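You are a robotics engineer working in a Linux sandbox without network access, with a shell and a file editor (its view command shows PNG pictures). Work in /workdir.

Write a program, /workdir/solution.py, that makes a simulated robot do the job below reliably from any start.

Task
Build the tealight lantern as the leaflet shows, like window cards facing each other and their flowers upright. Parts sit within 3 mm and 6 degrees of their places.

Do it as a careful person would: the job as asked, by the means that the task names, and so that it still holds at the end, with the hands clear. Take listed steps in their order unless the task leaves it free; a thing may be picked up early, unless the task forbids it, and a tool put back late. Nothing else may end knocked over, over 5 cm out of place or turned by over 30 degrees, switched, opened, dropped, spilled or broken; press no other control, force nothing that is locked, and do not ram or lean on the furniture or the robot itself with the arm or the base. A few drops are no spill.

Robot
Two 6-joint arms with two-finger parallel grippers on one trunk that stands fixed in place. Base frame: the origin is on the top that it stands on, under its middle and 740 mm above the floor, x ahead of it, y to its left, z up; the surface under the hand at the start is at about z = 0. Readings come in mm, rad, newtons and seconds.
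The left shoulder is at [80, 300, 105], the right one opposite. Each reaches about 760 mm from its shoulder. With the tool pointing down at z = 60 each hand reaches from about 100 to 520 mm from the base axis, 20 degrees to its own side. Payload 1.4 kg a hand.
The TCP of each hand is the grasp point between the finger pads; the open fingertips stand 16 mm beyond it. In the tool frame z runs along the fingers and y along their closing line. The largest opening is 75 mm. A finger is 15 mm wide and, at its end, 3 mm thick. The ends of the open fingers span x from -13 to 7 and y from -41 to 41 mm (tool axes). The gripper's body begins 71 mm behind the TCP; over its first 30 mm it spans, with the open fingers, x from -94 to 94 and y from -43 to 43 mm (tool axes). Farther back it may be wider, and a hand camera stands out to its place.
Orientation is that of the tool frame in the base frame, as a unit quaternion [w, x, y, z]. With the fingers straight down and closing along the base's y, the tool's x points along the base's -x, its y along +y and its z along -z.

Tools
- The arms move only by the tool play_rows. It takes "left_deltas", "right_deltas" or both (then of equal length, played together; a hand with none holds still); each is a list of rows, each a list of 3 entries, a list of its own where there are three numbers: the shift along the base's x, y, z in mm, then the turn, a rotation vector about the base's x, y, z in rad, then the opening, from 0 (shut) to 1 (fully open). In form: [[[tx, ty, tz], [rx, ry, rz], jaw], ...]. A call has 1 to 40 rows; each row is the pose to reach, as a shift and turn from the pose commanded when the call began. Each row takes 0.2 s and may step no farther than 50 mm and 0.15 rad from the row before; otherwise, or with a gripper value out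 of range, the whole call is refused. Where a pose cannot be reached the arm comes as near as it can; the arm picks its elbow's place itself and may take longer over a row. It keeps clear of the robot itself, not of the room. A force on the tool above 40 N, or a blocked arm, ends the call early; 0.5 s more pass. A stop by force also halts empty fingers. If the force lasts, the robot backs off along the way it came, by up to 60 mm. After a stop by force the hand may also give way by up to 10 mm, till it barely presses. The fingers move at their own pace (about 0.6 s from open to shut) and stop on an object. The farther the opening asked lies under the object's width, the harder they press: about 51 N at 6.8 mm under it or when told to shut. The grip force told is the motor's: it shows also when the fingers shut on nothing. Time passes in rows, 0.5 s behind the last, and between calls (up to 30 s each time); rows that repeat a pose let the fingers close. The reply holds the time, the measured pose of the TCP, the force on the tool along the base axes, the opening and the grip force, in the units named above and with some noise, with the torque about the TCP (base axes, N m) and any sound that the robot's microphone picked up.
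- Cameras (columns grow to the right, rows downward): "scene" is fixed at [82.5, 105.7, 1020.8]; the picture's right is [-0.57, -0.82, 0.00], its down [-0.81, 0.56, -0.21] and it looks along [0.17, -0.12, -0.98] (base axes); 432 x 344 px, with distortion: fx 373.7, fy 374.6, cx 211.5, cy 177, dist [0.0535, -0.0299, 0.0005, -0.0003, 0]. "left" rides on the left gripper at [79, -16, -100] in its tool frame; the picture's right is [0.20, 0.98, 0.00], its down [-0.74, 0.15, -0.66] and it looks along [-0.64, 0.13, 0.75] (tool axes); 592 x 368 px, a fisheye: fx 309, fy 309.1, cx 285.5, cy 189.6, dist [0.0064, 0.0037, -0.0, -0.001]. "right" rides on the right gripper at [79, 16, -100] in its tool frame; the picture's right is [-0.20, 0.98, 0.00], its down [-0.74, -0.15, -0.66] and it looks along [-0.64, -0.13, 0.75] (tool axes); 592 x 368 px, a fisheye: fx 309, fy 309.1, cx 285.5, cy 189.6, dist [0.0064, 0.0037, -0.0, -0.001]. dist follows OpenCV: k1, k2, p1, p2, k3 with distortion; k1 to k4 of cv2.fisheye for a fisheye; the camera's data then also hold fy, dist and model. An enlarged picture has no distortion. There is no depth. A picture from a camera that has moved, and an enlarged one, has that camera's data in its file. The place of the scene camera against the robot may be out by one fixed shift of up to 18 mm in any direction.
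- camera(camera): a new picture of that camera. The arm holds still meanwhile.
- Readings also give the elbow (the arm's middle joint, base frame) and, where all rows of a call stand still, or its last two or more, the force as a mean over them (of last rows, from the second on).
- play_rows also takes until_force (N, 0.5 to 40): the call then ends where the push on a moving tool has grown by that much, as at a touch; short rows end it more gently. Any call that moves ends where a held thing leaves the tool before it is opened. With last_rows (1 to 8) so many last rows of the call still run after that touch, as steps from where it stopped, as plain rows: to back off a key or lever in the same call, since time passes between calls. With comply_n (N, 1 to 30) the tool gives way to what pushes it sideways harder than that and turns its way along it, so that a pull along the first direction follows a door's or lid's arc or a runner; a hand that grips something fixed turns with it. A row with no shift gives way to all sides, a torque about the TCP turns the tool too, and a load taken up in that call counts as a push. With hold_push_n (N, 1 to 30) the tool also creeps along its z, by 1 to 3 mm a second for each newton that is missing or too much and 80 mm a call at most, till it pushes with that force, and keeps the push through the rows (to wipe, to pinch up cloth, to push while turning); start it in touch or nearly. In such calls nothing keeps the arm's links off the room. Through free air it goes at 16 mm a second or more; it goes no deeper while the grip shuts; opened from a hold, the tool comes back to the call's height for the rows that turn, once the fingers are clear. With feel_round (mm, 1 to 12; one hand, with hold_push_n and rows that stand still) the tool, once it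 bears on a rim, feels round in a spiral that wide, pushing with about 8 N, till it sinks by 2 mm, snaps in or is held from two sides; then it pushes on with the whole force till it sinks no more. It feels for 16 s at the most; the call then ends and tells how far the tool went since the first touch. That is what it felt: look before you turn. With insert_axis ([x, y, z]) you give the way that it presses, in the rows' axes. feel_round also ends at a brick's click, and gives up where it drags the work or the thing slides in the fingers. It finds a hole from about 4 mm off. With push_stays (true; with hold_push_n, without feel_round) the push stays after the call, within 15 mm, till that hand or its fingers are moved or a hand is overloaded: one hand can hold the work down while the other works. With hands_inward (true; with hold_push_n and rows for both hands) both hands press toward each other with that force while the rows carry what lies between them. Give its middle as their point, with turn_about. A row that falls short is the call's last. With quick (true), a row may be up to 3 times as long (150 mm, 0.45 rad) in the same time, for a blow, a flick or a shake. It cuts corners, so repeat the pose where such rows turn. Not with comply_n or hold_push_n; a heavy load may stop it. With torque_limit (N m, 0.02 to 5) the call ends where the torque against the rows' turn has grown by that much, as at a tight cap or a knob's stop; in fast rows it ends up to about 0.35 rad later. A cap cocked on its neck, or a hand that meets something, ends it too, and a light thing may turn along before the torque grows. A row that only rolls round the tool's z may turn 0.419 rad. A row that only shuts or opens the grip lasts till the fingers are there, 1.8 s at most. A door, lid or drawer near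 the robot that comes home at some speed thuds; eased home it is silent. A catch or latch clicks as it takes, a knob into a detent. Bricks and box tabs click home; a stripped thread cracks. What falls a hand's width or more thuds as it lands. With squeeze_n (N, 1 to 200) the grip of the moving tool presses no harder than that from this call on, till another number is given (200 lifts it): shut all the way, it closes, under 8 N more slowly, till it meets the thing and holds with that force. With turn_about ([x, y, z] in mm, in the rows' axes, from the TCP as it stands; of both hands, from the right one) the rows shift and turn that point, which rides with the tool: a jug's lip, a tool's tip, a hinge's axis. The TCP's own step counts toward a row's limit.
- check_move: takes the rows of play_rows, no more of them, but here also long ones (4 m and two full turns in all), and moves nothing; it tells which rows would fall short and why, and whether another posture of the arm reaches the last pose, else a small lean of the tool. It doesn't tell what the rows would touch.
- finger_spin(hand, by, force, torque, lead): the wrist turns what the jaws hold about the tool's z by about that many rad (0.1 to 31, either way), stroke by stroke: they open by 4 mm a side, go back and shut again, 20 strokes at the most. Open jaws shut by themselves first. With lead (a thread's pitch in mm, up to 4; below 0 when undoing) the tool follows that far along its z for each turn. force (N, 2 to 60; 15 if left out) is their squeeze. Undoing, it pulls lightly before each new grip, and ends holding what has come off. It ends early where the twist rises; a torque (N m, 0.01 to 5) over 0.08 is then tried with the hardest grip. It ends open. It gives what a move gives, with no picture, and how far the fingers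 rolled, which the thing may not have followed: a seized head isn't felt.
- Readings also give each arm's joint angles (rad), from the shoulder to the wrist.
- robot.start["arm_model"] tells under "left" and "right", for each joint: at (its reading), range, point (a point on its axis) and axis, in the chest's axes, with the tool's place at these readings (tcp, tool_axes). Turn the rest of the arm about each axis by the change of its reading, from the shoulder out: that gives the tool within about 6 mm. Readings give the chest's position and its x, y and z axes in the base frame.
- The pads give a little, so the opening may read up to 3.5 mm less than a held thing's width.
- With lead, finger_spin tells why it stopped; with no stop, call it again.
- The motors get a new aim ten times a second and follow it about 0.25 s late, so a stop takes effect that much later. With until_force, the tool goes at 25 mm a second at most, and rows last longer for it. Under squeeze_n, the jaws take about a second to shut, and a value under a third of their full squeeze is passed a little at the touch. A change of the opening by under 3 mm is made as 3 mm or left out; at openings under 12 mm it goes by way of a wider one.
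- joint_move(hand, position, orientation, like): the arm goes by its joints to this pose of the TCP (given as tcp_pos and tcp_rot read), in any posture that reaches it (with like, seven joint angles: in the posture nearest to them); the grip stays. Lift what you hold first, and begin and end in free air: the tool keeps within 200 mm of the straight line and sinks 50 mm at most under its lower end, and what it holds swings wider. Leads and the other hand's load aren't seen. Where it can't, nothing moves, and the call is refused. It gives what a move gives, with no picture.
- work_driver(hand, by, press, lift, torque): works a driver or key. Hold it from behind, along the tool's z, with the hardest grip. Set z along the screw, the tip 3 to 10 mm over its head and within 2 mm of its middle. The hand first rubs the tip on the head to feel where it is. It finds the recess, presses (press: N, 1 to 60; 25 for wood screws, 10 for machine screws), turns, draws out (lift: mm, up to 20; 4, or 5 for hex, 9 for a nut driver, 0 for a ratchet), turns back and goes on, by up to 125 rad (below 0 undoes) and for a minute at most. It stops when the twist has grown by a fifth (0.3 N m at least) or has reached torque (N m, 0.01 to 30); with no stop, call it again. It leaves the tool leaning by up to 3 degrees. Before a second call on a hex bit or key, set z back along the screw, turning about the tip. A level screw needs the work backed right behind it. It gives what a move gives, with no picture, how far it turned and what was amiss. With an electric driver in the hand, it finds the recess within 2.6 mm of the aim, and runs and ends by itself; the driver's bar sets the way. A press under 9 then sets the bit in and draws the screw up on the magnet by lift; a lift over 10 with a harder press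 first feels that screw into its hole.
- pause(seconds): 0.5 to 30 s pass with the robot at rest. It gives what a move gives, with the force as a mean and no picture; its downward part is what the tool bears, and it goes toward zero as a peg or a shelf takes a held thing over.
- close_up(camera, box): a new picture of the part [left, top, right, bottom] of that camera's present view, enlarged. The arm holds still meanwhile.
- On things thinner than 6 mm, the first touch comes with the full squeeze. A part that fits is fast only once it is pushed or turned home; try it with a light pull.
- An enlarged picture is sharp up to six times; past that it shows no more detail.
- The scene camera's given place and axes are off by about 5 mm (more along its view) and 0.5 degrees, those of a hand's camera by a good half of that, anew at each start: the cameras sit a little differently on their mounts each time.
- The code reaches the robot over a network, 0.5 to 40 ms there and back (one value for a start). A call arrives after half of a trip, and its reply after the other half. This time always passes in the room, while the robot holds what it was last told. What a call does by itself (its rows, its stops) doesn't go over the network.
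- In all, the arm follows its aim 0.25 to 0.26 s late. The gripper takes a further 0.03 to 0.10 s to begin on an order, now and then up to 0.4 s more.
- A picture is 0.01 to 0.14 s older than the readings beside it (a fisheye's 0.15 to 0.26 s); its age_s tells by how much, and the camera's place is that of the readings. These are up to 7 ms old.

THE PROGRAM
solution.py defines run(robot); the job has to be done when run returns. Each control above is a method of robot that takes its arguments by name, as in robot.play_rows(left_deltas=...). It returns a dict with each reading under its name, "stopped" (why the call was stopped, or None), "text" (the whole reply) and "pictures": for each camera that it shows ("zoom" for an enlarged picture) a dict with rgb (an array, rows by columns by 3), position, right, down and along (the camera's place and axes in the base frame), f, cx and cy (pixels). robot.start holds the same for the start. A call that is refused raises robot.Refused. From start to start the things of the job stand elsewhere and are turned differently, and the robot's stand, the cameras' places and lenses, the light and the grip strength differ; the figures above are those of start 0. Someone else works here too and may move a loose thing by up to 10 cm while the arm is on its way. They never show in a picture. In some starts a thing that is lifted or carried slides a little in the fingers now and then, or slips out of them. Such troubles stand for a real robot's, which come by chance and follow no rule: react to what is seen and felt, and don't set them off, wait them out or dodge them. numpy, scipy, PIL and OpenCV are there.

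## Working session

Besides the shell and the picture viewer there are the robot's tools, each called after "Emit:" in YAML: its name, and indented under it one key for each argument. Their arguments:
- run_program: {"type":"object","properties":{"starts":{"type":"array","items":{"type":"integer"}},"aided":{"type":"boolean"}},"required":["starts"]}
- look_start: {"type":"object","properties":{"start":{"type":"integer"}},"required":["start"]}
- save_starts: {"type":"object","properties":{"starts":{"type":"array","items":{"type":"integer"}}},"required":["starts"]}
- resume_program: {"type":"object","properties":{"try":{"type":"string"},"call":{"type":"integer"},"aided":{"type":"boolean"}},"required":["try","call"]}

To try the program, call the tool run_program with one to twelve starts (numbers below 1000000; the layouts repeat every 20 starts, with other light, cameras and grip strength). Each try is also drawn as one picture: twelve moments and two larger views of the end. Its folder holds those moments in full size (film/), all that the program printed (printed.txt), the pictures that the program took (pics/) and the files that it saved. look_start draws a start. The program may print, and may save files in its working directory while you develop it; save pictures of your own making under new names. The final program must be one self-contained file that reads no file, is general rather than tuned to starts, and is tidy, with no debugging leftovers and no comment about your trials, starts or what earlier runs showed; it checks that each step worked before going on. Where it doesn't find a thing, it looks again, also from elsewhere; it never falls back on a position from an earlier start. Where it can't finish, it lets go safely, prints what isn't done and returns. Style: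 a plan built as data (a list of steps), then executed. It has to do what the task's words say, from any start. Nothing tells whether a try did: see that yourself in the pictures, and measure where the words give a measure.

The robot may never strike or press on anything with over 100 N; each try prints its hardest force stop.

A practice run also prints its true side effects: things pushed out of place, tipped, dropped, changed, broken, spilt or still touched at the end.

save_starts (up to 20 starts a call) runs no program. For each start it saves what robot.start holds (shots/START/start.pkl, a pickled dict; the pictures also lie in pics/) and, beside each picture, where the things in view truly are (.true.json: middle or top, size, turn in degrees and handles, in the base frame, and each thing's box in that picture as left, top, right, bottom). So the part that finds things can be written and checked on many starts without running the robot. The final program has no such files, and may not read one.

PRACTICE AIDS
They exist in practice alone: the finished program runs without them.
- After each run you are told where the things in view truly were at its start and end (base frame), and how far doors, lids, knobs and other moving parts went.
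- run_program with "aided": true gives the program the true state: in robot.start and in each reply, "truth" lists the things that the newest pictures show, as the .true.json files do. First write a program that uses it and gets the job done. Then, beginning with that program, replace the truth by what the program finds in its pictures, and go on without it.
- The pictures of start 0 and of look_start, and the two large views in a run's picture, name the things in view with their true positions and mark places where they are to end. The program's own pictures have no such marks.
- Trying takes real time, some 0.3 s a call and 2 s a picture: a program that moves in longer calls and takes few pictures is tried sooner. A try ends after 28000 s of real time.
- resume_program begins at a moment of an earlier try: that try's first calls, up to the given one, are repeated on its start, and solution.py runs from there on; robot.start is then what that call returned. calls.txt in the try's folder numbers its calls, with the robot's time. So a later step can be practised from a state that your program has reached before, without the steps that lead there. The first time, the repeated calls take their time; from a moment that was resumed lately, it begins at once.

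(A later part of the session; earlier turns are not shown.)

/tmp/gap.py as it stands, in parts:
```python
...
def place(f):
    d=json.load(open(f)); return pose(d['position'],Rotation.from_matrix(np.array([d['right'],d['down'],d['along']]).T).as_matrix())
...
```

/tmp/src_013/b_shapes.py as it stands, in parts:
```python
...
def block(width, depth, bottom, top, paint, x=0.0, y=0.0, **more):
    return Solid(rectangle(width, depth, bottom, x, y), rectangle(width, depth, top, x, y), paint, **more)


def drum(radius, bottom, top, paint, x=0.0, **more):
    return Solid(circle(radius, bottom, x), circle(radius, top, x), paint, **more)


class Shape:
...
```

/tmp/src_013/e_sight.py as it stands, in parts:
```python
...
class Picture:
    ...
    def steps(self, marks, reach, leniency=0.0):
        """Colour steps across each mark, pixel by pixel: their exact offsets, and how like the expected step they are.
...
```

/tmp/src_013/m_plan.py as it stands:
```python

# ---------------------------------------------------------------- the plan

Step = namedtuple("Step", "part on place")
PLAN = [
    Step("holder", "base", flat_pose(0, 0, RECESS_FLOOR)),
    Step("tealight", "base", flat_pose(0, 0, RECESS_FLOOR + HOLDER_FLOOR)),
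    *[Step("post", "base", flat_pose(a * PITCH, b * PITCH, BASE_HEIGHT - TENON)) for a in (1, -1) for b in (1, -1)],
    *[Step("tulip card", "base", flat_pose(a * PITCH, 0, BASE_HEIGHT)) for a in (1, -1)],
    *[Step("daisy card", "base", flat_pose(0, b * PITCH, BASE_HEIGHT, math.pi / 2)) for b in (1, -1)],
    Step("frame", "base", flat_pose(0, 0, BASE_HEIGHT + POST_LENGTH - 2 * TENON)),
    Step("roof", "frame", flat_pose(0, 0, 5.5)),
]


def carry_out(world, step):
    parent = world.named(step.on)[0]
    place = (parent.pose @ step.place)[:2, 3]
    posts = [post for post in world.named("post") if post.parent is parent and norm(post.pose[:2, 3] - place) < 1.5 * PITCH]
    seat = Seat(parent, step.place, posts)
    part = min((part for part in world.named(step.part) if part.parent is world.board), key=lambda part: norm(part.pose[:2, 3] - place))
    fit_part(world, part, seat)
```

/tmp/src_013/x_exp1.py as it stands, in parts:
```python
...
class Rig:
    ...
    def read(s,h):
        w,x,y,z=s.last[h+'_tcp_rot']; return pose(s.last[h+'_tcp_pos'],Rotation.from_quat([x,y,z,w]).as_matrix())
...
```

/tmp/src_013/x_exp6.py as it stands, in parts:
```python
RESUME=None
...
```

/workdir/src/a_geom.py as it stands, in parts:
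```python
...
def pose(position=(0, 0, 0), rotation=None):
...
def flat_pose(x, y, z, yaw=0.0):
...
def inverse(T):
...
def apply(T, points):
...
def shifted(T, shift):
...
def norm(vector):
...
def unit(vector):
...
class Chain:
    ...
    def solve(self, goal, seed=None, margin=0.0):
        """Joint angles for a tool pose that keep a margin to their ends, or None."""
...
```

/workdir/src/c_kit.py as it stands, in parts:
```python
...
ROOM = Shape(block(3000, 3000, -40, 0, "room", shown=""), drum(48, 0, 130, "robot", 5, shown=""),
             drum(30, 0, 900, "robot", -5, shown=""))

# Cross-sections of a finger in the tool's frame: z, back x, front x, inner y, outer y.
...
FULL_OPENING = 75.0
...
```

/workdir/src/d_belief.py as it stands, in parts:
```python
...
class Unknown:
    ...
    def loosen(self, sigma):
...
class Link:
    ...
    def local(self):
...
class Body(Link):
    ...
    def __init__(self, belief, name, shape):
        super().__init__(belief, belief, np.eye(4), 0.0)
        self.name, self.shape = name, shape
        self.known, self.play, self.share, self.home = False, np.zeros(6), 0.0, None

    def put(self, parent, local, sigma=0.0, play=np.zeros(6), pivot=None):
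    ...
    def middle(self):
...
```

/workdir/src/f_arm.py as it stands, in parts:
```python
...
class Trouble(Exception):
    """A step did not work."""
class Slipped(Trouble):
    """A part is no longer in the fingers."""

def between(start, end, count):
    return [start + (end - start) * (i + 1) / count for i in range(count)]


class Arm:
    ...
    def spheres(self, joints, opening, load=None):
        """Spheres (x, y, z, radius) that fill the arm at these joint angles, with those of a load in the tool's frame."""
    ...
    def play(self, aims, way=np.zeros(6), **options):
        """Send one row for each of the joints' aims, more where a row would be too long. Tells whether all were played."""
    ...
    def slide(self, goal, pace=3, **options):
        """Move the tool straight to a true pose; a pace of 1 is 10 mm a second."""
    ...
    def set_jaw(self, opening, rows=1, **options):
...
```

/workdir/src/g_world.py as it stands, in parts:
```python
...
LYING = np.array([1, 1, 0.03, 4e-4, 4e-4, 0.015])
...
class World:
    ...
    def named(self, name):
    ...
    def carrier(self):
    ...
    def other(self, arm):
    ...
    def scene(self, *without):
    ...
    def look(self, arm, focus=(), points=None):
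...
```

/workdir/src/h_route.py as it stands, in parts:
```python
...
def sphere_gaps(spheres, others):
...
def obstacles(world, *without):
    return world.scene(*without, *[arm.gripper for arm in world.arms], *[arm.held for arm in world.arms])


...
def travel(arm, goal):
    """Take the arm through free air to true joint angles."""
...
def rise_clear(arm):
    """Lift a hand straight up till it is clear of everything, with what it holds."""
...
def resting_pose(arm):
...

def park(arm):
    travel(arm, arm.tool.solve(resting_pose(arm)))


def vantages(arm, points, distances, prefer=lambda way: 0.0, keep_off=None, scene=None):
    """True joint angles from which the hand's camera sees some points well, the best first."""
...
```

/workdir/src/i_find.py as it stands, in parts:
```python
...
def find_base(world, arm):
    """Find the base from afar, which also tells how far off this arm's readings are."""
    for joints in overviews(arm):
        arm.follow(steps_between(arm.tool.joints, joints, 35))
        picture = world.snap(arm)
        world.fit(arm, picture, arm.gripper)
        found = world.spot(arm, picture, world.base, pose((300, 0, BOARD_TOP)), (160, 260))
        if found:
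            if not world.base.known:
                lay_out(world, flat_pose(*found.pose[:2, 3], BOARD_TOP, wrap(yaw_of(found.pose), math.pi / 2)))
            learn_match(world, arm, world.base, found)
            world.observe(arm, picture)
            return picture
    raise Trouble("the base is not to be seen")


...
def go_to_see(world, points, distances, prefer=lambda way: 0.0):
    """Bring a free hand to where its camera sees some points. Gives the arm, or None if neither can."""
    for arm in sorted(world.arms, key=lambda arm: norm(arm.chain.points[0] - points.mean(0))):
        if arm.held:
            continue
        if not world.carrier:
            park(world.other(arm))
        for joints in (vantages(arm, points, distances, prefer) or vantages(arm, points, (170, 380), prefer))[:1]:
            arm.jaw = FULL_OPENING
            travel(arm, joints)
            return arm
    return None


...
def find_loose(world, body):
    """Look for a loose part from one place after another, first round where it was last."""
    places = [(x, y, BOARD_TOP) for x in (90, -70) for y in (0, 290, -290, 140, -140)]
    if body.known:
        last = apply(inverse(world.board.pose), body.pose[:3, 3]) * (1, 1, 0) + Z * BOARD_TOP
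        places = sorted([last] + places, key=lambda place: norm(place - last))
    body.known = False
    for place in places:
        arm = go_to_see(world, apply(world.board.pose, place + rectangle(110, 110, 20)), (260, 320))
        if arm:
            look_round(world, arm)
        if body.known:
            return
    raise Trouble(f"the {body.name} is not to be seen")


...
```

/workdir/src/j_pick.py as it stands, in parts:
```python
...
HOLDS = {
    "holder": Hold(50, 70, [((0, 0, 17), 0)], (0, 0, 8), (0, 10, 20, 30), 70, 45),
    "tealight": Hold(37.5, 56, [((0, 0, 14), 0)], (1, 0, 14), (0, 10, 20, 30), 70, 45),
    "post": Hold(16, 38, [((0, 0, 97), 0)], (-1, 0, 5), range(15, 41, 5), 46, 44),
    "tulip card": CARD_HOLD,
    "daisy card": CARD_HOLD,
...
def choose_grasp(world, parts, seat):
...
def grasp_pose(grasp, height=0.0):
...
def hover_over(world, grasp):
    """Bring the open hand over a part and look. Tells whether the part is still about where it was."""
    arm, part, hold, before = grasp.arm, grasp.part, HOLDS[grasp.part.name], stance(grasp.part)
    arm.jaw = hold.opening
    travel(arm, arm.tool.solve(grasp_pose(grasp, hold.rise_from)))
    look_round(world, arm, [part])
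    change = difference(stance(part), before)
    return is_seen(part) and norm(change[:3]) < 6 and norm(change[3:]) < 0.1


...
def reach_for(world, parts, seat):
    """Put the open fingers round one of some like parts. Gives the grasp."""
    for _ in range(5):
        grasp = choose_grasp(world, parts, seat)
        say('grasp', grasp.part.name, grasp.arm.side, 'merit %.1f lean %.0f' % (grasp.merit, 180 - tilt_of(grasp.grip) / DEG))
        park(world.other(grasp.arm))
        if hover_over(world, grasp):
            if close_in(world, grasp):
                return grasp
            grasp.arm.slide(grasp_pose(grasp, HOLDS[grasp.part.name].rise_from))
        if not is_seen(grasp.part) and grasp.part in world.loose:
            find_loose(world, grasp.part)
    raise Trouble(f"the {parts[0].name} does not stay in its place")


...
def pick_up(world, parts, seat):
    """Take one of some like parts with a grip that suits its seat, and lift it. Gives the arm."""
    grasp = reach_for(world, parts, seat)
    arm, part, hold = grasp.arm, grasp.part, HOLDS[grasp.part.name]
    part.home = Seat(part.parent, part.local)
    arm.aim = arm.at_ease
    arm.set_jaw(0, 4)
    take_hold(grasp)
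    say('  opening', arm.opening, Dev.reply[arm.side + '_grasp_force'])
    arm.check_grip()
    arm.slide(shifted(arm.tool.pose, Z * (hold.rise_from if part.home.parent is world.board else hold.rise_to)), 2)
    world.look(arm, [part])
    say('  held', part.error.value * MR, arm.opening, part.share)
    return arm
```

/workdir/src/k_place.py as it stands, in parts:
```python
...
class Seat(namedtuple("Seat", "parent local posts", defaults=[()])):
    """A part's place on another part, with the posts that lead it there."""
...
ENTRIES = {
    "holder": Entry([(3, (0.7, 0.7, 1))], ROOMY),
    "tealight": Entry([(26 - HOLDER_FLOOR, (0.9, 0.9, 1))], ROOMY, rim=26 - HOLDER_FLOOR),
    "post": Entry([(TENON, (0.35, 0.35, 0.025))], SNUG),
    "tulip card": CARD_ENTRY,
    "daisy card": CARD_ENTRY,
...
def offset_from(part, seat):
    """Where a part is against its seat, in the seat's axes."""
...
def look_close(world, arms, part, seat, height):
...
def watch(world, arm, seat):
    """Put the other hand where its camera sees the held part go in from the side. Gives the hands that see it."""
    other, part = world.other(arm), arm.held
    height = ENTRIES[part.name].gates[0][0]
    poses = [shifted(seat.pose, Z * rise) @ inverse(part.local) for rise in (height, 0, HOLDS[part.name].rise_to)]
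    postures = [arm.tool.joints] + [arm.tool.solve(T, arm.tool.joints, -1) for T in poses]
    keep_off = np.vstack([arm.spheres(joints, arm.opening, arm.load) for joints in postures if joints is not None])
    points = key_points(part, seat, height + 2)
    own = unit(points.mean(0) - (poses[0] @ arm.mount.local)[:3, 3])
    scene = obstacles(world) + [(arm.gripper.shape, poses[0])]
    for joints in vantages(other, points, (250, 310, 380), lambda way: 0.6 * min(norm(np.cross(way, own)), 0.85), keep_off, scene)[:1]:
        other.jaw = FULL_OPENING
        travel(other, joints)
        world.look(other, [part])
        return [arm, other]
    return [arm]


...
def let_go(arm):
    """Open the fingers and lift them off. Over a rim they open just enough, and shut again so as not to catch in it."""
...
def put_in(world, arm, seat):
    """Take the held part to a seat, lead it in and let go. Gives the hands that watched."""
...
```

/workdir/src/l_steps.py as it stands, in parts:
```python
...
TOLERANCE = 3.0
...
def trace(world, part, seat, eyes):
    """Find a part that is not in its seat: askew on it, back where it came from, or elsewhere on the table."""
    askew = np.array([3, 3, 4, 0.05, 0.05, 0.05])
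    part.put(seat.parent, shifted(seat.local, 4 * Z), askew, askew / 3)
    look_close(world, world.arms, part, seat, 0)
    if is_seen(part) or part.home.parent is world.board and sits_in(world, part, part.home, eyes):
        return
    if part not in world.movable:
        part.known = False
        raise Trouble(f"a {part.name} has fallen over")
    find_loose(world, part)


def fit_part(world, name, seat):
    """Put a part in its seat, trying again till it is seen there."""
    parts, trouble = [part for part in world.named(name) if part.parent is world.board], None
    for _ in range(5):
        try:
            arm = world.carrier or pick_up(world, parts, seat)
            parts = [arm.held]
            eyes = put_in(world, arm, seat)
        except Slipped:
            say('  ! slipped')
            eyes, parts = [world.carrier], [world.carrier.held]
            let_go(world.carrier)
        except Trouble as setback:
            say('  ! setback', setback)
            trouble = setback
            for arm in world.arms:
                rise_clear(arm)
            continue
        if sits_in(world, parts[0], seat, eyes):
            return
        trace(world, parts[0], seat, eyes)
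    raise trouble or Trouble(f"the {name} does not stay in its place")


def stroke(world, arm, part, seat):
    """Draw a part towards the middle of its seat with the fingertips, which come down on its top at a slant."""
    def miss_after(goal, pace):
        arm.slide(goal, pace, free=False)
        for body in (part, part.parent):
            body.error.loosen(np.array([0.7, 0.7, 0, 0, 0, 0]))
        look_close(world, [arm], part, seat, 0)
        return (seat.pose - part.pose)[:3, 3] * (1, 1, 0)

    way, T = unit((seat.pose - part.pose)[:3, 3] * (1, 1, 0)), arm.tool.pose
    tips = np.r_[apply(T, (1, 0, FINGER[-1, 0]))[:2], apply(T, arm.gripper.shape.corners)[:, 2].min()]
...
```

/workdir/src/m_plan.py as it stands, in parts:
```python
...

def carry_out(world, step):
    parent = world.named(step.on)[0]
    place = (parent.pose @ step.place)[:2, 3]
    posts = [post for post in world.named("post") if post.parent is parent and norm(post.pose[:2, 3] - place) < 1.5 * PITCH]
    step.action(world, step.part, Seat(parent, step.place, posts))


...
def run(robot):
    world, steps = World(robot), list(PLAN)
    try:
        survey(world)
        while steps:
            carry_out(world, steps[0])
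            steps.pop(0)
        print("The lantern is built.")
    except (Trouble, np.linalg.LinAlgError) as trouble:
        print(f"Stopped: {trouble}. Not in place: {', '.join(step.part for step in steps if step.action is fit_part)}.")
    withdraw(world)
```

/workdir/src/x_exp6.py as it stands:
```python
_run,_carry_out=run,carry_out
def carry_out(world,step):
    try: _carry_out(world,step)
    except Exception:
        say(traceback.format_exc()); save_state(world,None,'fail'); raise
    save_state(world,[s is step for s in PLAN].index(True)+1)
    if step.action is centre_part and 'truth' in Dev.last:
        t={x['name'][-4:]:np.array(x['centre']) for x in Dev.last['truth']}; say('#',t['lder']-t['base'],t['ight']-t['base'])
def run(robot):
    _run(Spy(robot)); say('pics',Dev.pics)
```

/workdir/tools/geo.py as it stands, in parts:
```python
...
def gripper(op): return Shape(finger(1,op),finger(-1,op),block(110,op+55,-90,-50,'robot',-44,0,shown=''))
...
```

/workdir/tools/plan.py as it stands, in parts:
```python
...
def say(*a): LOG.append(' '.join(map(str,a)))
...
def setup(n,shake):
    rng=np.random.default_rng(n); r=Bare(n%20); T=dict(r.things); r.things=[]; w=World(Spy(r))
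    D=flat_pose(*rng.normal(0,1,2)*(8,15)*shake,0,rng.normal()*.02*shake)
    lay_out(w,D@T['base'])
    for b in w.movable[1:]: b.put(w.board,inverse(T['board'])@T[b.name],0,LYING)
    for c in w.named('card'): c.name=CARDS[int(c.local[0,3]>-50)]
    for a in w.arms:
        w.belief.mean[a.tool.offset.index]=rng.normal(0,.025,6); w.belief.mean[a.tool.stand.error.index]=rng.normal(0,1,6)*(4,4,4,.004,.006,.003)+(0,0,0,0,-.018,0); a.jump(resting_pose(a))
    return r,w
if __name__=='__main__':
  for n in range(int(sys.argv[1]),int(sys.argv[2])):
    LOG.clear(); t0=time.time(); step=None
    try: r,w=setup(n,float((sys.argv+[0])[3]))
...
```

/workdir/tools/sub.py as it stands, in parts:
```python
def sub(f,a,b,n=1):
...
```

```bash
cd /workdir && python - <<'E'
exec(open('tools/sub.py').read())
sub('c_kit','''             drum(30, 0, 900, "robot", -5, shown=""))''','''             drum(30, 0, 900, "robot", -5, shown=""))
FENCE = Shape(*[block(3000, 100, 0, 900, "room", 0, 670 * side, shown="") for side in (1, -1)])''')
sub('h_route','''    return world.scene(*without, *[arm.gripper for arm in world.arms], *[arm.held for arm in world.arms])''',
'''    """What stands still, and a fence at either side beyond which the room is unknown."""
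    moving = [arm.gripper for arm in world.arms] + [arm.held for arm in world.arms]
    return world.scene(*without, *moving) + [(FENCE, np.eye(4))]''')
sub('h_route','''def park(arm):
    travel(arm, arm.tool.solve(resting_pose(arm)))
''','''def park(arm, keep_off=None):
    """Take an arm to its resting pose, swung outward if it would be near the spheres keep_off."""
    shoulder = pose(arm.chain.points[0])
    for swing in np.sign(shoulder[1, 3]) * np.array([0, 0.3, 0.6]):
        joints = arm.tool.solve(shoulder @ flat_pose(0, 0, 0, swing) @ inverse(shoulder) @ resting_pose(arm))
        if keep_off is None or sphere_gaps(arm.spheres(joints, FULL_OPENING), keep_off).min() > 65:
            break
    travel(arm, joints)
''')
open('src/h_route.py','a').write('''
def travel_to_any(arm, postures):
    """Take an empty hand to one of the best postures. Tells whether it got to one."""
    arm.jaw = FULL_OPENING
    for joints in postures[:12:4]:
        with contextlib.suppress(Trouble):
            travel(arm, joints)
            return True
    return False

''')
sub('i_find','''        for joints in (vantages(arm, points, distances, prefer) or vantages(arm, points, (170, 380), prefer))[:1]:
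            arm.jaw = FULL_OPENING
            travel(arm, joints)
            return arm
''','''        if travel_to_any(arm, vantages(arm, points, distances, prefer) or vantages(arm, points, (170, 380), prefer)):
            return arm
''')
sub('i_find','raise Trouble(f"the {body.name} is not to be seen")','raise Lost(f"the {body.name} is not to be seen")')
sub('i_find','raise Trouble("the base is not to be seen")','raise Lost("the base is not to be seen")')
sub('f_arm','''def between(''','''class Lost(Trouble):
    """A part is nowhere to be found upright, so that it is no use to try again."""


def between(''')
sub('k_place','''    for joints in vantages(other, points, (250, 310, 380), lambda way: 0.6 * min(norm(np.cross(way, own)), 0.85), keep_off, scene)[:1]:
        other.jaw = FULL_OPENING
        travel(other, joints)
        world.look(other, [part])
        return [arm, other]
    return [arm]
''','''    places = vantages(other, points, (250, 310, 380), lambda way: 0.6 * min(norm(np.cross(way, own)), 0.85), keep_off, scene)
    if not travel_to_any(other, places):
        return [arm]
    world.look(other, [part])
    return [arm, other]
''')
sub('j_pick','''    arm.jaw = hold.opening
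    travel(arm, arm.tool.solve(grasp_pose(grasp, hold.rise_from)))
''','''    postures = [arm.tool.solve(grasp_pose(grasp, hold.rise_from))]
    postures.append(arm.tool.solve(grasp_pose(grasp), postures[0]))
    park(world.other(arm), np.vstack([arm.spheres(joints, hold.opening) for joints in postures]))
    arm.jaw = hold.opening
    travel(arm, postures[0])
''')
sub('j_pick','''        park(world.other(grasp.arm))
''','')
sub('j_pick','''    arm.slide(shifted(arm.tool.pose, Z * (hold.rise_from if part.home.parent is world.board else hold.rise_to)), 2)
''','''    if not arm.slide(shifted(arm.tool.pose, Z * (hold.rise_from if part.home.parent is world.board else hold.rise_to)), 2):
        raise Trouble(f"the {arm.side} arm was stopped as it lifted the {part.name}")
''')
sub('d_belief','self.known, self.play, self.share, self.home = False, np.zeros(6), 0.0, None','self.known = self.placed = False\n        self.play, self.share, self.home = np.zeros(6), 0.0, None')
s=open('src/l_steps.py').read()
s=s[:s.index('    if part not in world.movable:')]+'''    if part not in world.movable:
        part.known = False
        raise Lost(f"a {part.name} has fallen over")
    find_loose(world, part)


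def fit_part(world, name, seat):
    """Put a part in its seat, going on with one that has been taken before, and see that it sits there."""
    parts = [part for part in world.named(name) if not part.placed]
    try:
        arm = world.carrier or pick_up(world, [part for part in parts if part.home] or parts, seat)
        part = arm.held
        eyes = put_in(world, arm, seat)
    except Slipped:
        say('  ! slipped')
        part, eyes = world.carrier.held, [world.carrier]
        let_go(world.carrier)
    if not sits_in(world, part, seat, eyes):
        trace(world, part, seat, eyes)
        behind_rim = ENTRIES[name].rim and part.parent is seat.parent
        if not behind_rim:
            raise Trouble(f"the {name} does not sit in its place")
    part.placed = True
    return part


def worst_offset(part, seat):
    """How far a part lies from its seat or from the middle of what it stands in, whichever is more."""
    return max(norm(offset_from(part, seat)[:3]), norm(part.local[:2, 3]))


def stroke(world, part, seat):
    """Draw a part towards the middle with the fingertips, which come down on its top at a slant."""
    def miss():
        return ((seat.pose + part.parent.pose) / 2 - part.pose)[:3, 3] * (1, 1, 0)

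    def move_and_look(goal, pace):
        arm.slide(goal, pace, free=False)
        for body in (part, part.parent):
            body.error.loosen(np.array([0.7, 0.7, 0, 0, 0, 0]))
        look_close(world, [arm], part, seat, 0)

    grasp = choose_grasp(world, [part], seat)
    hover_over(world, grasp)
    arm, way, goal = grasp.arm, unit(miss()), grasp_pose(grasp)
    depth = apply(part.pose, part.shape.high * Z)[2] - apply(goal, arm.gripper.shape.corners)[:, 2].min()
    goal, arm.jaw = shifted(goal, (depth + 2.5) * Z - 3 * way), 13
    move_and_look(shifted(goal, 12 * Z), 4)
    for count in range(12):
        move_and_look(goal, 1)
        say('    stroke', (goal - arm.tool.pose)[:3, 3], miss())
        if worst_offset(part, seat) < 1.7 or miss() @ way < 0.3:
            break
        goal = shifted(goal, unit(miss()) - 0.5 * Z * (count < 7))
    arm.play([arm.at_ease] * 2)
    move_and_look(shifted(arm.tool.pose, HOLDS[part.name].rise_to * Z), 3)


def centre_part(world, name, seat):
    """Bring a part that has come to lie far out in a roomy seat nearer to the middle."""
    part = world.named(name)[0]
    for enough in np.linspace(2.1, 2.6, 6):
        say('centre', np.array([worst_offset(part, seat)]), offset_from(part, seat)[:3], part.parent.local[:2, 3])
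        if worst_offset(part, seat) < enough:
            break
        stroke(world, part, seat)
    return part

'''
open('src/l_steps.py','w').write(s)
sub('m_plan','''def carry_out(world, step):
    parent''','''def seat_for(world, step):
    parent''')
sub('m_plan','''    step.action(world, step.part, Seat(parent, step.place, posts))
''','''    return Seat(parent, step.place, posts)


def carry_out(world, step):
    """Do a step, backing off and trying again after a setback. Gives how far the part is then seen from its place."""
    seat = seat_for(world, step)
    for tries_left in range(5, -1, -1):
        try:
            return norm(offset_from(step.action(world, step.part, seat), seat)[:3])
        except Trouble as trouble:
            say('  ! setback', trouble)
            if isinstance(trouble, Lost) or not tries_left:
                raise
        for arm in world.arms:
            with contextlib.suppress(Slipped):
                rise_clear(arm)
''')
sub('m_plan','''            carry_out(world, steps[0])
            steps.pop(0)
''','''            distance = carry_out(world, steps[0])
            step = steps.pop(0)
            print(f"{step.part}: {distance:.1f} mm from its place on the {step.on}")
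''')
sub('x_exp6','try: _carry_out(world,step)','try: r=_carry_out(world,step)')
sub('x_exp6',"def run(robot):","    return r\ndef run(robot):\n    global print\n    print=lambda *a:say('print',*a)")
E
cat > src/x_exp9.py <<'E'
# fault injection: the part is let out of the fingers once per kind
FAULTS={}
def drop(arm):
    say('  ! inject',arm.held.name,arm.held.pose[2,3].round()); h=arm.held; arm.held=None
    arm.set_jaw(HOLDS[h.name].width+8,2); arm.held=h; arm.set_jaw(0,4)
_pick_up,_lower_home,_sits_in,_take_hold=pick_up,lower_home,sits_in,take_hold
def due(name,what): return FAULTS.get(name)==what and FAULTS.pop(name)
def pick_up(world,parts,seat):
    arm=_pick_up(world,parts,seat); n=arm.held.name
    if due(n,'high'): arm.slide(shifted(arm.tool.pose,-30*Z)); drop(arm)
    if due(n,'base'): world.base.put(world.board,world.base.local@flat_pose(45,25,0,.3),0,LYING)
    if due(n,'quit'): raise Lost('test')
    return arm
def lower_home(world,arm,seat):
    n=arm.held.name
    if due(n,'gate'): drop(arm)
    if due(n,'trouble'): raise Trouble('test')
    _lower_home(world,arm,seat)
def sits_in(world,part,seat,eyes):
    global TOLERANCE
    if due(part.name,'alarm'): TOLERANCE=-1
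    r=_sits_in(world,part,seat,eyes); TOLERANCE=3.0; return r
def take_hold(g):
    _take_hold(g)
    if due(g.part.name,'miss'): raise Slipped('test')
_run6=run
def run(robot):
    k=int(abs(robot.start['left_tcp_pos'][0]*10+robot.start['right_tcp_pos'][2]*10))%2
    FAULTS.update(zip(('holder','tealight','post','tulip card','daisy card','frame','roof'),[
      ('high','high','miss','alarm','gate','high','quit'),('base','alarm','alarm','miss','trouble','alarm','high')][k]))
    say('  ! set',k); _run6(robot)
E
tools/build.sh src/x_dev.py src/x_exp6.py src/x_exp9.py; export OMP_NUM_THREADS=1 OPENBLAS_NUM_THREADS=1; timeout 300 python tools/plan.py 17 18
```

```text
1866 solution.py
17 [261.  34.] hR0 tR0 pL15 pR15 pL15 pR15 tR35 tR45 dL30 dR40 fL10 rR25 [] 64s
```

```bash
cd /workdir && sed -i 's/contextlib.suppress(Slipped)/contextlib.suppress(Trouble)/' src/m_plan.py && tools/build.sh src/x_dev.py src/x_exp6.py src/x_exp9.py
```

```text
1866 solution.py
```

Emit:
run_program:
  starts: [117,127,128,130]
  aided: true

```text
start 117: the program crashed; ended at 5 s after 4 calls; force stops 0; side effects: none; picture: runs/017_start117/film.png
truly, at the start (base frame, mm): lantern base middle [261.0, 35.0, 18.0], turned -89.0 degrees; frosted holder middle [371.0, -148.0, 21.0], turned 36.0 degrees; cherry tealight middle [373.0, -26.0, 17.0], turned 129.0 degrees; grooved post middle [220.0, 174.0, 70.0], turned -89.0 degrees; grooved post middle [300.0, 175.0, 70.0], turned -89.0 degrees; grooved post middle [222.0, -106.0, 70.0], turned -89.0 degrees; grooved post middle [302.0, -105.0, 70.0], turned -89.0 degrees; tulip window card middle [194.0, 289.0, 57.0], turned -89.0 degrees; tulip window card middle [199.0, -221.0, 57.0], turned -89.0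 degrees; daisy window card middle [259.0, 290.0, 57.0], turned -89.0 degrees; daisy window card middle [264.0, -220.0, 57.0], turned -89.0 degrees; square frame middle [382.0, 366.0, 15.0], turned -37.0 degrees; lantern roof middle [425.0, -278.0, 39.0], turned -109.0 degrees; leaflet middle [577.0, 126.0, 133.0], turned -90.0 degrees; blue project board middle [296.0, 35.0, 11.0], turned -89.0 degrees
truly, at the end (base frame, mm): lantern base middle [261.0, 35.0, 18.0], turned -89.0 degrees; frosted holder middle [371.0, -148.0, 21.0], turned 36.0 degrees; cherry tealight middle [373.0, -26.0, 17.0], turned 129.0 degrees; grooved post middle [220.0, 174.0, 70.0], turned -89.0 degrees; grooved post middle [300.0, 175.0, 70.0], turned -89.0 degrees; grooved post middle [222.0, -106.0, 70.0], turned -89.0 degrees; grooved post middle [302.0, -105.0, 70.0], turned -89.0 degrees; tulip window card middle [194.0, 289.0, 57.0], turned -89.0 degrees; tulip window card middle [199.0, -221.0, 57.0], turned -89.0 degrees; daisy window card middle [259.0, 290.0, 57.0], turned -89.0 degrees; daisy window card middle [264.0, -220.0, 57.0], turned -89.0 degrees; square frame middle [382.0, 366.0, 15.0], turned -37.0 degrees; lantern roof middle [425.0, -278.0, 39.0], turned -109.0 degrees; blue project board middle [296.0, 35.0, 11.0], turned -89.0 degrees; leaflet middle [577.0, 126.0, 133.0], turned -90.0 degrees
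Traceback (most recent call last):
  File "solution.py", line 1866, in run
    say('  ! set',k); _run6(robot)
                      ~~~~~^^^^^^^
  File "solution.py", line 1835, in run
    _run(Spy(robot)); say('pics',Dev.pics)
    ~~~~^^^^^^^^^^^^
  File "solution.py", line 1754, in run
    survey(world)
    ~~~~~~^^^^^^^
  File "solution.py", line 1258, in survey
    search_picture(world, arm, find_base(world, arm))
                               ~~~~~~~~~^^^^^^^^^^^^
  File "solution.py", line 1139, in find_base
    world.observe(arm, picture)
    ~~~~~~~~~~~~~^^^^^^^^^^^^^^
  File "solution.py", line 1800, in observe
    say('  look', arm.side[0], ' '.join('%s%s:%d' % ('*' * (b in focus), b.name[:3], 100 * b.share) for b in self.bodies if b.known and len(b.shape.edges) and b.share is not None))
    ~~~^^^^^^^^^^^^^^^^^^^^^^^^^^^^^^^^^^^^^^^^^^^^^^^^^^^^^^^^^^^^^^^^^^^^^^^^^^^^^^^^^^^^^^^^^^^^^^^^^^^^^^^^^^^^^^^^^^^^^^^^^^^^^^^^^^^^^^^^^^^^^^^^^^^^^^^^^^^^^^^^^^^^^^^^^^^^^
  File "solution.py", line 1772, in say
    print('%d %.0fs' % (Dev.n, Dev.clock), *a, file=Dev.out, flush=True)
    ~~~~~^^^^^^^^^^^^^^^^^^^^^^^^^^^^^^^^^^^^^^^^^^^^^^^^^^^^^^^^^^^^^^^
TypeError: run.<locals>.<lambda>() got an unexpected keyword argument 'file'

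start 127: the program crashed; ended at 6 s after 4 calls; force stops 0; side effects: none; picture: runs/017_start127/film.png
truly, at the start (base frame, mm): lantern base middle [314.0, 21.0, 18.0], turned -89.0 degrees; frosted holder middle [427.0, 0.0, 21.0], turned 94.0 degrees; cherry tealight middle [370.0, 219.0, 17.0], turned 165.0 degrees; grooved post middle [272.0, 160.0, 70.0], turned -89.0 degrees; grooved post middle [352.0, 162.0, 70.0], turned -89.0 degrees; grooved post middle [276.0, -120.0, 70.0], turned -89.0 degrees; grooved post middle [356.0, -118.0, 70.0], turned -89.0 degrees; tulip window card middle [245.0, 275.0, 57.0], turned -89.0 degrees; tulip window card middle [254.0, -235.0, 57.0], turned -89.0 degrees; daisy window card middle [310.0, 276.0, 57.0], turned -89.0 degrees; daisy window card middle [319.0, -234.0, 57.0], turned -89.0 degrees; square frame middle [489.0, 325.0, 15.0], turned -60.0 degrees; lantern roof middle [450.0, -275.0, 39.0], turned -113.0 degrees; blue project board middle [349.0, 22.0, 11.0], turned -89.0 degrees; leaflet middle [634.0, 0.0, 133.0], turned -90.0 degrees; green project board middle [249.0, 0.0, -151.0], turned -90.0 degrees
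truly, at the end (base frame, mm): lantern base middle [314.0, 21.0, 18.0], turned -89.0 degrees; frosted holder middle [427.0, 0.0, 21.0], turned 94.0 degrees; cherry tealight middle [370.0, 219.0, 17.0], turned 165.0 degrees; grooved post middle [272.0, 160.0, 70.0], turned -89.0 degrees; grooved post middle [352.0, 162.0, 70.0], turned -89.0 degrees; grooved post middle [276.0, -120.0, 70.0], turned -89.0 degrees; grooved post middle [356.0, -118.0, 70.0], turned -89.0 degrees; tulip window card middle [245.0, 275.0, 57.0], turned -89.0 degrees; tulip window card middle [254.0, -235.0, 57.0], turned -89.0 degrees; daisy window card middle [310.0, 276.0, 57.0], turned -89.0 degrees; daisy window card middle [319.0, -234.0, 57.0], turned -89.0 degrees; square frame middle [489.0, 325.0, 15.0], turned -60.0 degrees; lantern roof middle [450.0, -275.0, 39.0], turned -113.0 degrees; blue project board middle [349.0, 22.0, 11.0], turned -89.0 degrees; green project board middle [249.0, 0.0, -151.0], turned -90.0 degrees
Traceback (most recent call last):
  File "solution.py", line 1866, in run
    say('  ! set',k); _run6(robot)
                      ~~~~~^^^^^^^
  File "solution.py", line 1835, in run
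    _run(Spy(robot)); say('pics',Dev.pics)
    ~~~~^^^^^^^^^^^^
  File "solution.py", line 1754, in run
    survey(world)
    ~~~~~~^^^^^^^
  File "solution.py", line 1258, in survey
    search_picture(world, arm, find_base(world, arm))
                               ~~~~~~~~~^^^^^^^^^^^^
  File "solution.py", line 1139, in find_base
    world.observe(arm, picture)
    ~~~~~~~~~~~~~^^^^^^^^^^^^^^
  File "solution.py", line 1800, in observe
    say('  look', arm.side[0], ' '.join('%s%s:%d' % ('*' * (b in focus), b.name[:3], 100 * b.share) for b in self.bodies if b.known and len(b.shape.edges) and b.share is not None))
    ~~~^^^^^^^^^^^^^^^^^^^^^^^^^^^^^^^^^^^^^^^^^^^^^^^^^^^^^^^^^^^^^^^^^^^^^^^^^^^^^^^^^^^^^^^^^^^^^^^^^^^^^^^^^^^^^^^^^^^^^^^^^^^^^^^^^^^^^^^^^^^^^^^^^^^^^^^^^^^^^^^^^^^^^^^^^^^^^
  File "solution.py", line 1772, in say
    print('%d %.0fs' % (Dev.n, Dev.clock), *a, file=Dev.out, flush=True)
    ~~~~~^^^^^^^^^^^^^^^^^^^^^^^^^^^^^^^^^^^^^^^^^^^^^^^^^^^^^^^^^^^^^^^
TypeError: run.<locals>.<lambda>() got an unexpected keyword argument 'file'

start 128: the program crashed; ended at 6 s after 4 calls; force stops 0; side effects: none; picture: runs/017_start128/film.png
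truly, at the start (base frame, mm): lantern base middle [264.0, 42.0, 18.0], turned -92.0 degrees; frosted holder middle [400.0, 151.0, 21.0], turned 163.0 degrees; cherry tealight middle [386.0, 79.0, 17.0], turned 167.0 degrees; grooved post middle [228.0, 184.0, 70.0], turned -92.0 degrees; grooved post middle [308.0, 181.0, 70.0], turned -92.0 degrees; grooved post middle [219.0, -96.0, 70.0], turned -92.0 degrees; grooved post middle [299.0, -99.0, 70.0], turned -92.0 degrees; tulip window card middle [208.0, 299.0, 57.0], turned -92.0 degrees; tulip window card middle [191.0, -210.0, 57.0], turned -92.0 degrees; daisy window card middle [273.0, 297.0, 57.0], turned -92.0 degrees; daisy window card middle [256.0, -213.0, 57.0], turned -92.0 degrees; square frame middle [401.0, 293.0, 15.0], turned -80.0 degrees; lantern roof middle [375.0, -280.0, 39.0], turned -117.0 degrees; blue project board middle [299.0, 41.0, 11.0], turned -92.0 degrees; leaflet middle [584.0, 50.0, 133.0], turned -90.0 degrees
truly, at the end (base frame, mm): lantern base middle [264.0, 42.0, 18.0], turned -92.0 degrees; frosted holder middle [400.0, 151.0, 21.0], turned 163.0 degrees; cherry tealight middle [386.0, 79.0, 17.0], turned 167.0 degrees; grooved post middle [228.0, 184.0, 70.0], turned -92.0 degrees; grooved post middle [308.0, 181.0, 70.0], turned -92.0 degrees; grooved post middle [219.0, -96.0, 70.0], turned -92.0 degrees; grooved post middle [299.0, -99.0, 70.0], turned -92.0 degrees; tulip window card middle [208.0, 299.0, 57.0], turned -92.0 degrees; tulip window card middle [191.0, -210.0, 57.0], turned -92.0 degrees; daisy window card middle [273.0, 297.0, 57.0], turned -92.0 degrees; daisy window card middle [256.0, -213.0, 57.0], turned -92.0 degrees; square frame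 middle [401.0, 293.0, 15.0], turned -80.0 degrees; lantern roof middle [375.0, -280.0, 39.0], turned -117.0 degrees; blue project board middle [299.0, 41.0, 11.0], turned -92.0 degrees; leaflet middle [584.0, 50.0, 133.0], turned -90.0 degrees
Traceback (most recent call last):
  File "solution.py", line 1866, in run
    say('  ! set',k); _run6(robot)
                      ~~~~~^^^^^^^
  File "solution.py", line 1835, in run
    _run(Spy(robot)); say('pics',Dev.pics)
    ~~~~^^^^^^^^^^^^
  File "solution.py", line 1754, in run
    survey(world)
    ~~~~~~^^^^^^^
  File "solution.py", line 1258, in survey
    search_picture(world, arm, find_base(world, arm))
                               ~~~~~~~~~^^^^^^^^^^^^
  File "solution.py", line 1139, in find_base
    world.observe(arm, picture)
    ~~~~~~~~~~~~~^^^^^^^^^^^^^^
  File "solution.py", line 1800, in observe
    say('  look', arm.side[0], ' '.join('%s%s:%d' % ('*' * (b in focus), b.name[:3], 100 * b.share) for b in self.bodies if b.known and len(b.shape.edges) and b.share is not None))
    ~~~^^^^^^^^^^^^^^^^^^^^^^^^^^^^^^^^^^^^^^^^^^^^^^^^^^^^^^^^^^^^^^^^^^^^^^^^^^^^^^^^^^^^^^^^^^^^^^^^^^^^^^^^^^^^^^^^^^^^^^^^^^^^^^^^^^^^^^^^^^^^^^^^^^^^^^^^^^^^^^^^^^^^^^^^^^^^^
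  File "solution.py", line 1772, in say
    print('%d %.0fs' % (Dev.n, Dev.clock), *a, file=Dev.out, flush=True)
    ~~~~~^^^^^^^^^^^^^^^^^^^^^^^^^^^^^^^^^^^^^^^^^^^^^^^^^^^^^^^^^^^^^^^
TypeError: run.<locals>.<lambda>() got an unexpected keyword argument 'file'

start 130: the program crashed; ended at 5 s after 4 calls; force stops 0; side effects: none; picture: runs/017_start130/film.png
truly, at the start (base frame, mm): lantern base middle [312.0, 110.0, 18.0], turned -89.0 degrees; frosted holder middle [461.0, 218.0, 21.0], turned 109.0 degrees; cherry tealight middle [478.0, 113.0, 17.0], turned 58.0 degrees; grooved post middle [270.0, 249.0, 70.0], turned -89.0 degrees; grooved post middle [350.0, 251.0, 70.0], turned -89.0 degrees; grooved post middle [274.0, -31.0, 70.0], turned -89.0 degrees; grooved post middle [354.0, -29.0, 70.0], turned -89.0 degrees; tulip window card middle [245.0, 364.0, 57.0], turned -89.0 degrees; tulip window card middle [253.0, -146.0, 57.0], turned -89.0 degrees; daisy window card middle [310.0, 365.0, 57.0], turned -89.0 degrees; daisy window card middle [318.0, -145.0, 57.0], turned -89.0 degrees; square frame middle [507.0, 403.0, 14.0], turned 9.0 degrees; lantern roof middle [436.0, -219.0, 39.0], turned 3.0 degrees; blue project board middle [347.0, 111.0, 11.0], turned -89.0 degrees; leaflet middle [633.0, 106.0, 133.0], turned -89.0 degrees
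truly, at the end (base frame, mm): lantern base middle [312.0, 110.0, 18.0], turned -89.0 degrees; frosted holder middle [461.0, 218.0, 21.0], turned 109.0 degrees; cherry tealight middle [478.0, 113.0, 17.0], turned 58.0 degrees; grooved post middle [270.0, 249.0, 70.0], turned -89.0 degrees; grooved post middle [350.0, 251.0, 70.0], turned -89.0 degrees; grooved post middle [274.0, -31.0, 70.0], turned -89.0 degrees; grooved post middle [354.0, -29.0, 70.0], turned -89.0 degrees; tulip window card middle [245.0, 364.0, 57.0], turned -89.0 degrees; tulip window card middle [253.0, -146.0, 57.0], turned -89.0 degrees; daisy window card middle [310.0, 365.0, 57.0], turned -89.0 degrees; daisy window card middle [318.0, -145.0, 57.0], turned -89.0 degrees; square frame middle [507.0, 403.0, 14.0], turned 9.0 degrees; lantern roof middle [436.0, -219.0, 39.0], turned 3.0 degrees; blue project board middle [347.0, 111.0, 11.0], turned -89.0 degrees; leaflet middle [633.0, 106.0, 133.0], turned -89.0 degrees
Traceback (most recent call last):
  File "solution.py", line 1866, in run
    say('  ! set',k); _run6(robot)
                      ~~~~~^^^^^^^
  File "solution.py", line 1835, in run
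    _run(Spy(robot)); say('pics',Dev.pics)
    ~~~~^^^^^^^^^^^^
  File "solution.py", line 1754, in run
    survey(world)
    ~~~~~~^^^^^^^
  File "solution.py", line 1258, in survey
    search_picture(world, arm, find_base(world, arm))
                               ~~~~~~~~~^^^^^^^^^^^^
  File "solution.py", line 1139, in find_base
    world.observe(arm, picture)
    ~~~~~~~~~~~~~^^^^^^^^^^^^^^
  File "solution.py", line 1800, in observe
    say('  look', arm.side[0], ' '.join('%s%s:%d' % ('*' * (b in focus), b.name[:3], 100 * b.share) for b in self.bodies if b.known and len(b.shape.edges) and b.share is not None))
    ~~~^^^^^^^^^^^^^^^^^^^^^^^^^^^^^^^^^^^^^^^^^^^^^^^^^^^^^^^^^^^^^^^^^^^^^^^^^^^^^^^^^^^^^^^^^^^^^^^^^^^^^^^^^^^^^^^^^^^^^^^^^^^^^^^^^^^^^^^^^^^^^^^^^^^^^^^^^^^^^^^^^^^^^^^^^^^^^
  File "solution.py", line 1772, in say
    print('%d %.0fs' % (Dev.n, Dev.clock), *a, file=Dev.out, flush=True)
    ~~~~~^^^^^^^^^^^^^^^^^^^^^^^^^^^^^^^^^^^^^^^^^^^^^^^^^^^^^^^^^^^^^^^
TypeError: run.<locals>.<lambda>() got an unexpected keyword argument 'file'
```

```bash
cd /workdir && ls src tools && cat src/x_exp6.py && cat src/x_dev.py && cat src/x_exp9.py
```

```text
src:
a_geom.py
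b_shapes.py
c_kit.py
d_belief.py
e_sight.py
f_arm.py
g_world.py
h_route.py
i_find.py
j_pick.py
k_place.py
l_steps.py
m_plan.py
x_dev.py
x_exp1.py
x_exp2.py
x_exp3.py
x_exp4.py
x_exp5.py
x_exp6.py
x_exp7.py
x_exp8.py
x_exp9.py
x_rig.py

tools:
brief.py
build.sh
common.py
fake.py
fing.py
geo.py
geo1.py
geo2.py
judge.py
kin1.py
kin2.py
mont.py
odd.py
plan.py
pul.py
quant.py
reach.py
sol_012.py
sol_013.py
sol_016.py
state.py
stiff.py
sub.py
_run,_carry_out=run,carry_out
def carry_out(world,step):
    try: r=_carry_out(world,step)
    except Exception:
        say(traceback.format_exc()); save_state(world,None,'fail'); raise
    save_state(world,[s is step for s in PLAN].index(True)+1)
    if step.action is centre_part and 'truth' in Dev.last:
        t={x['name'][-4:]:np.array(x['centre']) for x in Dev.last['truth']}; say('#',t['lder']-t['base'],t['ight']-t['base'])
    return r
def run(robot):
    global print
    print=lambda *a:say('print',*a)
    _run(Spy(robot)); say('pics',Dev.pics)

# ==== DEV ONLY
import os, pickle, time, traceback
np.set_printoptions(precision=2, suppress=True, linewidth=220)
MR = np.array([1, 1, 1, 1e3, 1e3, 1e3])
class Dev:
    n = 0; clock = 0; log = []; out = None; pics = 0
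def say(*a):
    if Dev.out is None: Dev.out = open('dev.txt', 'w')
    print('%d %.0fs' % (Dev.n, Dev.clock), *a, file=Dev.out, flush=True)
class Spy:
    def __init__(s, robot): s.r = robot; s.start = robot.start; s.Refused = robot.Refused
    def __getattr__(s, name):
        def f(**k):
            Dev.n += 1
            r = getattr(s.r, name)(**k); Dev.clock = r.get('clock', Dev.clock); Dev.last = r
            if name in ('camera', 'close_up'): Dev.pics += 1
            else: Dev.reply = r
            odd = [x for x in r if x not in s.start and x not in ('stopped', 'text', 'pictures', 'truth') and 'mean' not in x and 'allow' not in x]
            if r.get('stopped') or odd and name not in ('camera', 'close_up'): say('  !', name, r.get('stopped'), [(x, r[x]) for x in odd])
            return r
        return f
_observe = World.observe
def observe(self, arm, picture, focus=()):
    if focus and not os.environ.get('FAKE'):
        c = picture.colours; picture.colours = None
        save_state(self, (arm, picture, focus, cv2.imencode('.png', [p for p in Dev.last['pictures'].values()][0]['rgb'])[1], Dev.last.get('truth')), 'look'); picture.colours = c
    _observe(self, arm, picture, focus)
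    if os.environ.get('FAKE'): return
    im = np.clip(picture.colours @ np.linalg.inv(OPPONENT), 0, 255).astype(np.uint8)[:, :, ::-1].copy()
    for b in self.bodies:
        if b.known and len(b.shape.edges) and b.share is not None:
            m = outline(picture, arm.camera.pose, b.shape, b.pose, self.scene(b))
            if not len(m.lines): continue
            o, q = picture.steps(m, 3, .45 * self.is_shaded(b)); g = (q * (np.abs(o) < 1.5)).max(1) > .3
            for (u, v), k in zip(m.pixels, g): cv2.circle(im, (int(u * 16), int(v * 16)), 12, (0, 255, 0) if k else (0, 0, 255), -1, cv2.LINE_AA, 4)
    cv2.imwrite('o%03d.jpg' % Dev.n, im[::-1, ::-1], [cv2.IMWRITE_JPEG_QUALITY, 88])
    say('  look', arm.side[0], ' '.join('%s%s:%d' % ('*' * (b in focus), b.name[:3], 100 * b.share) for b in self.bodies if b.known and len(b.shape.edges) and b.share is not None))
World.observe = observe
def dump(world):
    for b in world.bodies:
        if b.known and len(b.shape.edges):
            M = inverse(world.board.pose) @ b.pose if b is not world.board else b.pose
            say('  at', b.name, M[:3, 3], rotvec(M[:3, :3]) / DEG)
def _fixed(spy):
    d = {k: v for k, v in globals().items() if isinstance(v, type) and k in ('World', 'Arm', 'Body', 'Link', 'Tool', 'Belief', 'Unknown', 'Chain', 'Picture', 'Shape', 'Solid', 'Seat', 'Grasp')}
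    d.update({'shape ' + k: v for k, v in SHAPES.items()}); d.update(ROOM=ROOM, LEAFLET=LEAFLET, robot=spy)
    return d
def save_state(world, extra=None, kind="state"):
    ids = {id(v): k for k, v in _fixed(world.robot).items()}
    class P(pickle.Pickler):
        def persistent_id(s, o): return ids.get(id(o))
    for arm in world.arms: arm.lens.colours = None
    P(open(kind + '%03d.pkl' % Dev.n, 'wb')).dump((world, extra, Dev.n))
def load_state(path, spy):
    d = _fixed(spy)
    class U(pickle.Unpickler):
        def persistent_load(s, k): return d[k]
    world, extra, Dev.n = U(open(path, 'rb')).load()
    return world, extra
# fault injection: the part is let out of the fingers once per kind
FAULTS={}
def drop(arm):
    say('  ! inject',arm.held.name,arm.held.pose[2,3].round()); h=arm.held; arm.held=None
    arm.set_jaw(HOLDS[h.name].width+8,2); arm.held=h; arm.set_jaw(0,4)
_pick_up,_lower_home,_sits_in,_take_hold=pick_up,lower_home,sits_in,take_hold
def due(name,what): return FAULTS.get(name)==what and FAULTS.pop(name)
def pick_up(world,parts,seat):
    arm=_pick_up(world,parts,seat); n=arm.held.name
    if due(n,'high'): arm.slide(shifted(arm.tool.pose,-30*Z)); drop(arm)
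    if due(n,'base'): world.base.put(world.board,world.base.local@flat_pose(45,25,0,.3),0,LYING)
    if due(n,'quit'): raise Lost('test')
    return arm
def lower_home(world,arm,seat):
    n=arm.held.name
    if due(n,'gate'): drop(arm)
    if due(n,'trouble'): raise Trouble('test')
    _lower_home(world,arm,seat)
def sits_in(world,part,seat,eyes):
    global TOLERANCE
    if due(part.name,'alarm'): TOLERANCE=-1
    r=_sits_in(world,part,seat,eyes); TOLERANCE=3.0; return r
def take_hold(g):
    _take_hold(g)
    if due(g.part.name,'miss'): raise Slipped('test')
_run6=run
def run(robot):
    k=int(abs(robot.start['left_tcp_pos'][0]*10+robot.start['right_tcp_pos'][2]*10))%2
    FAULTS.update(zip(('holder','tealight','post','tulip card','daisy card','frame','roof'),[
      ('high','high','miss','alarm','gate','high','quit'),('base','alarm','alarm','miss','trouble','alarm','high')][k]))
    say('  ! set',k); _run6(robot)
```

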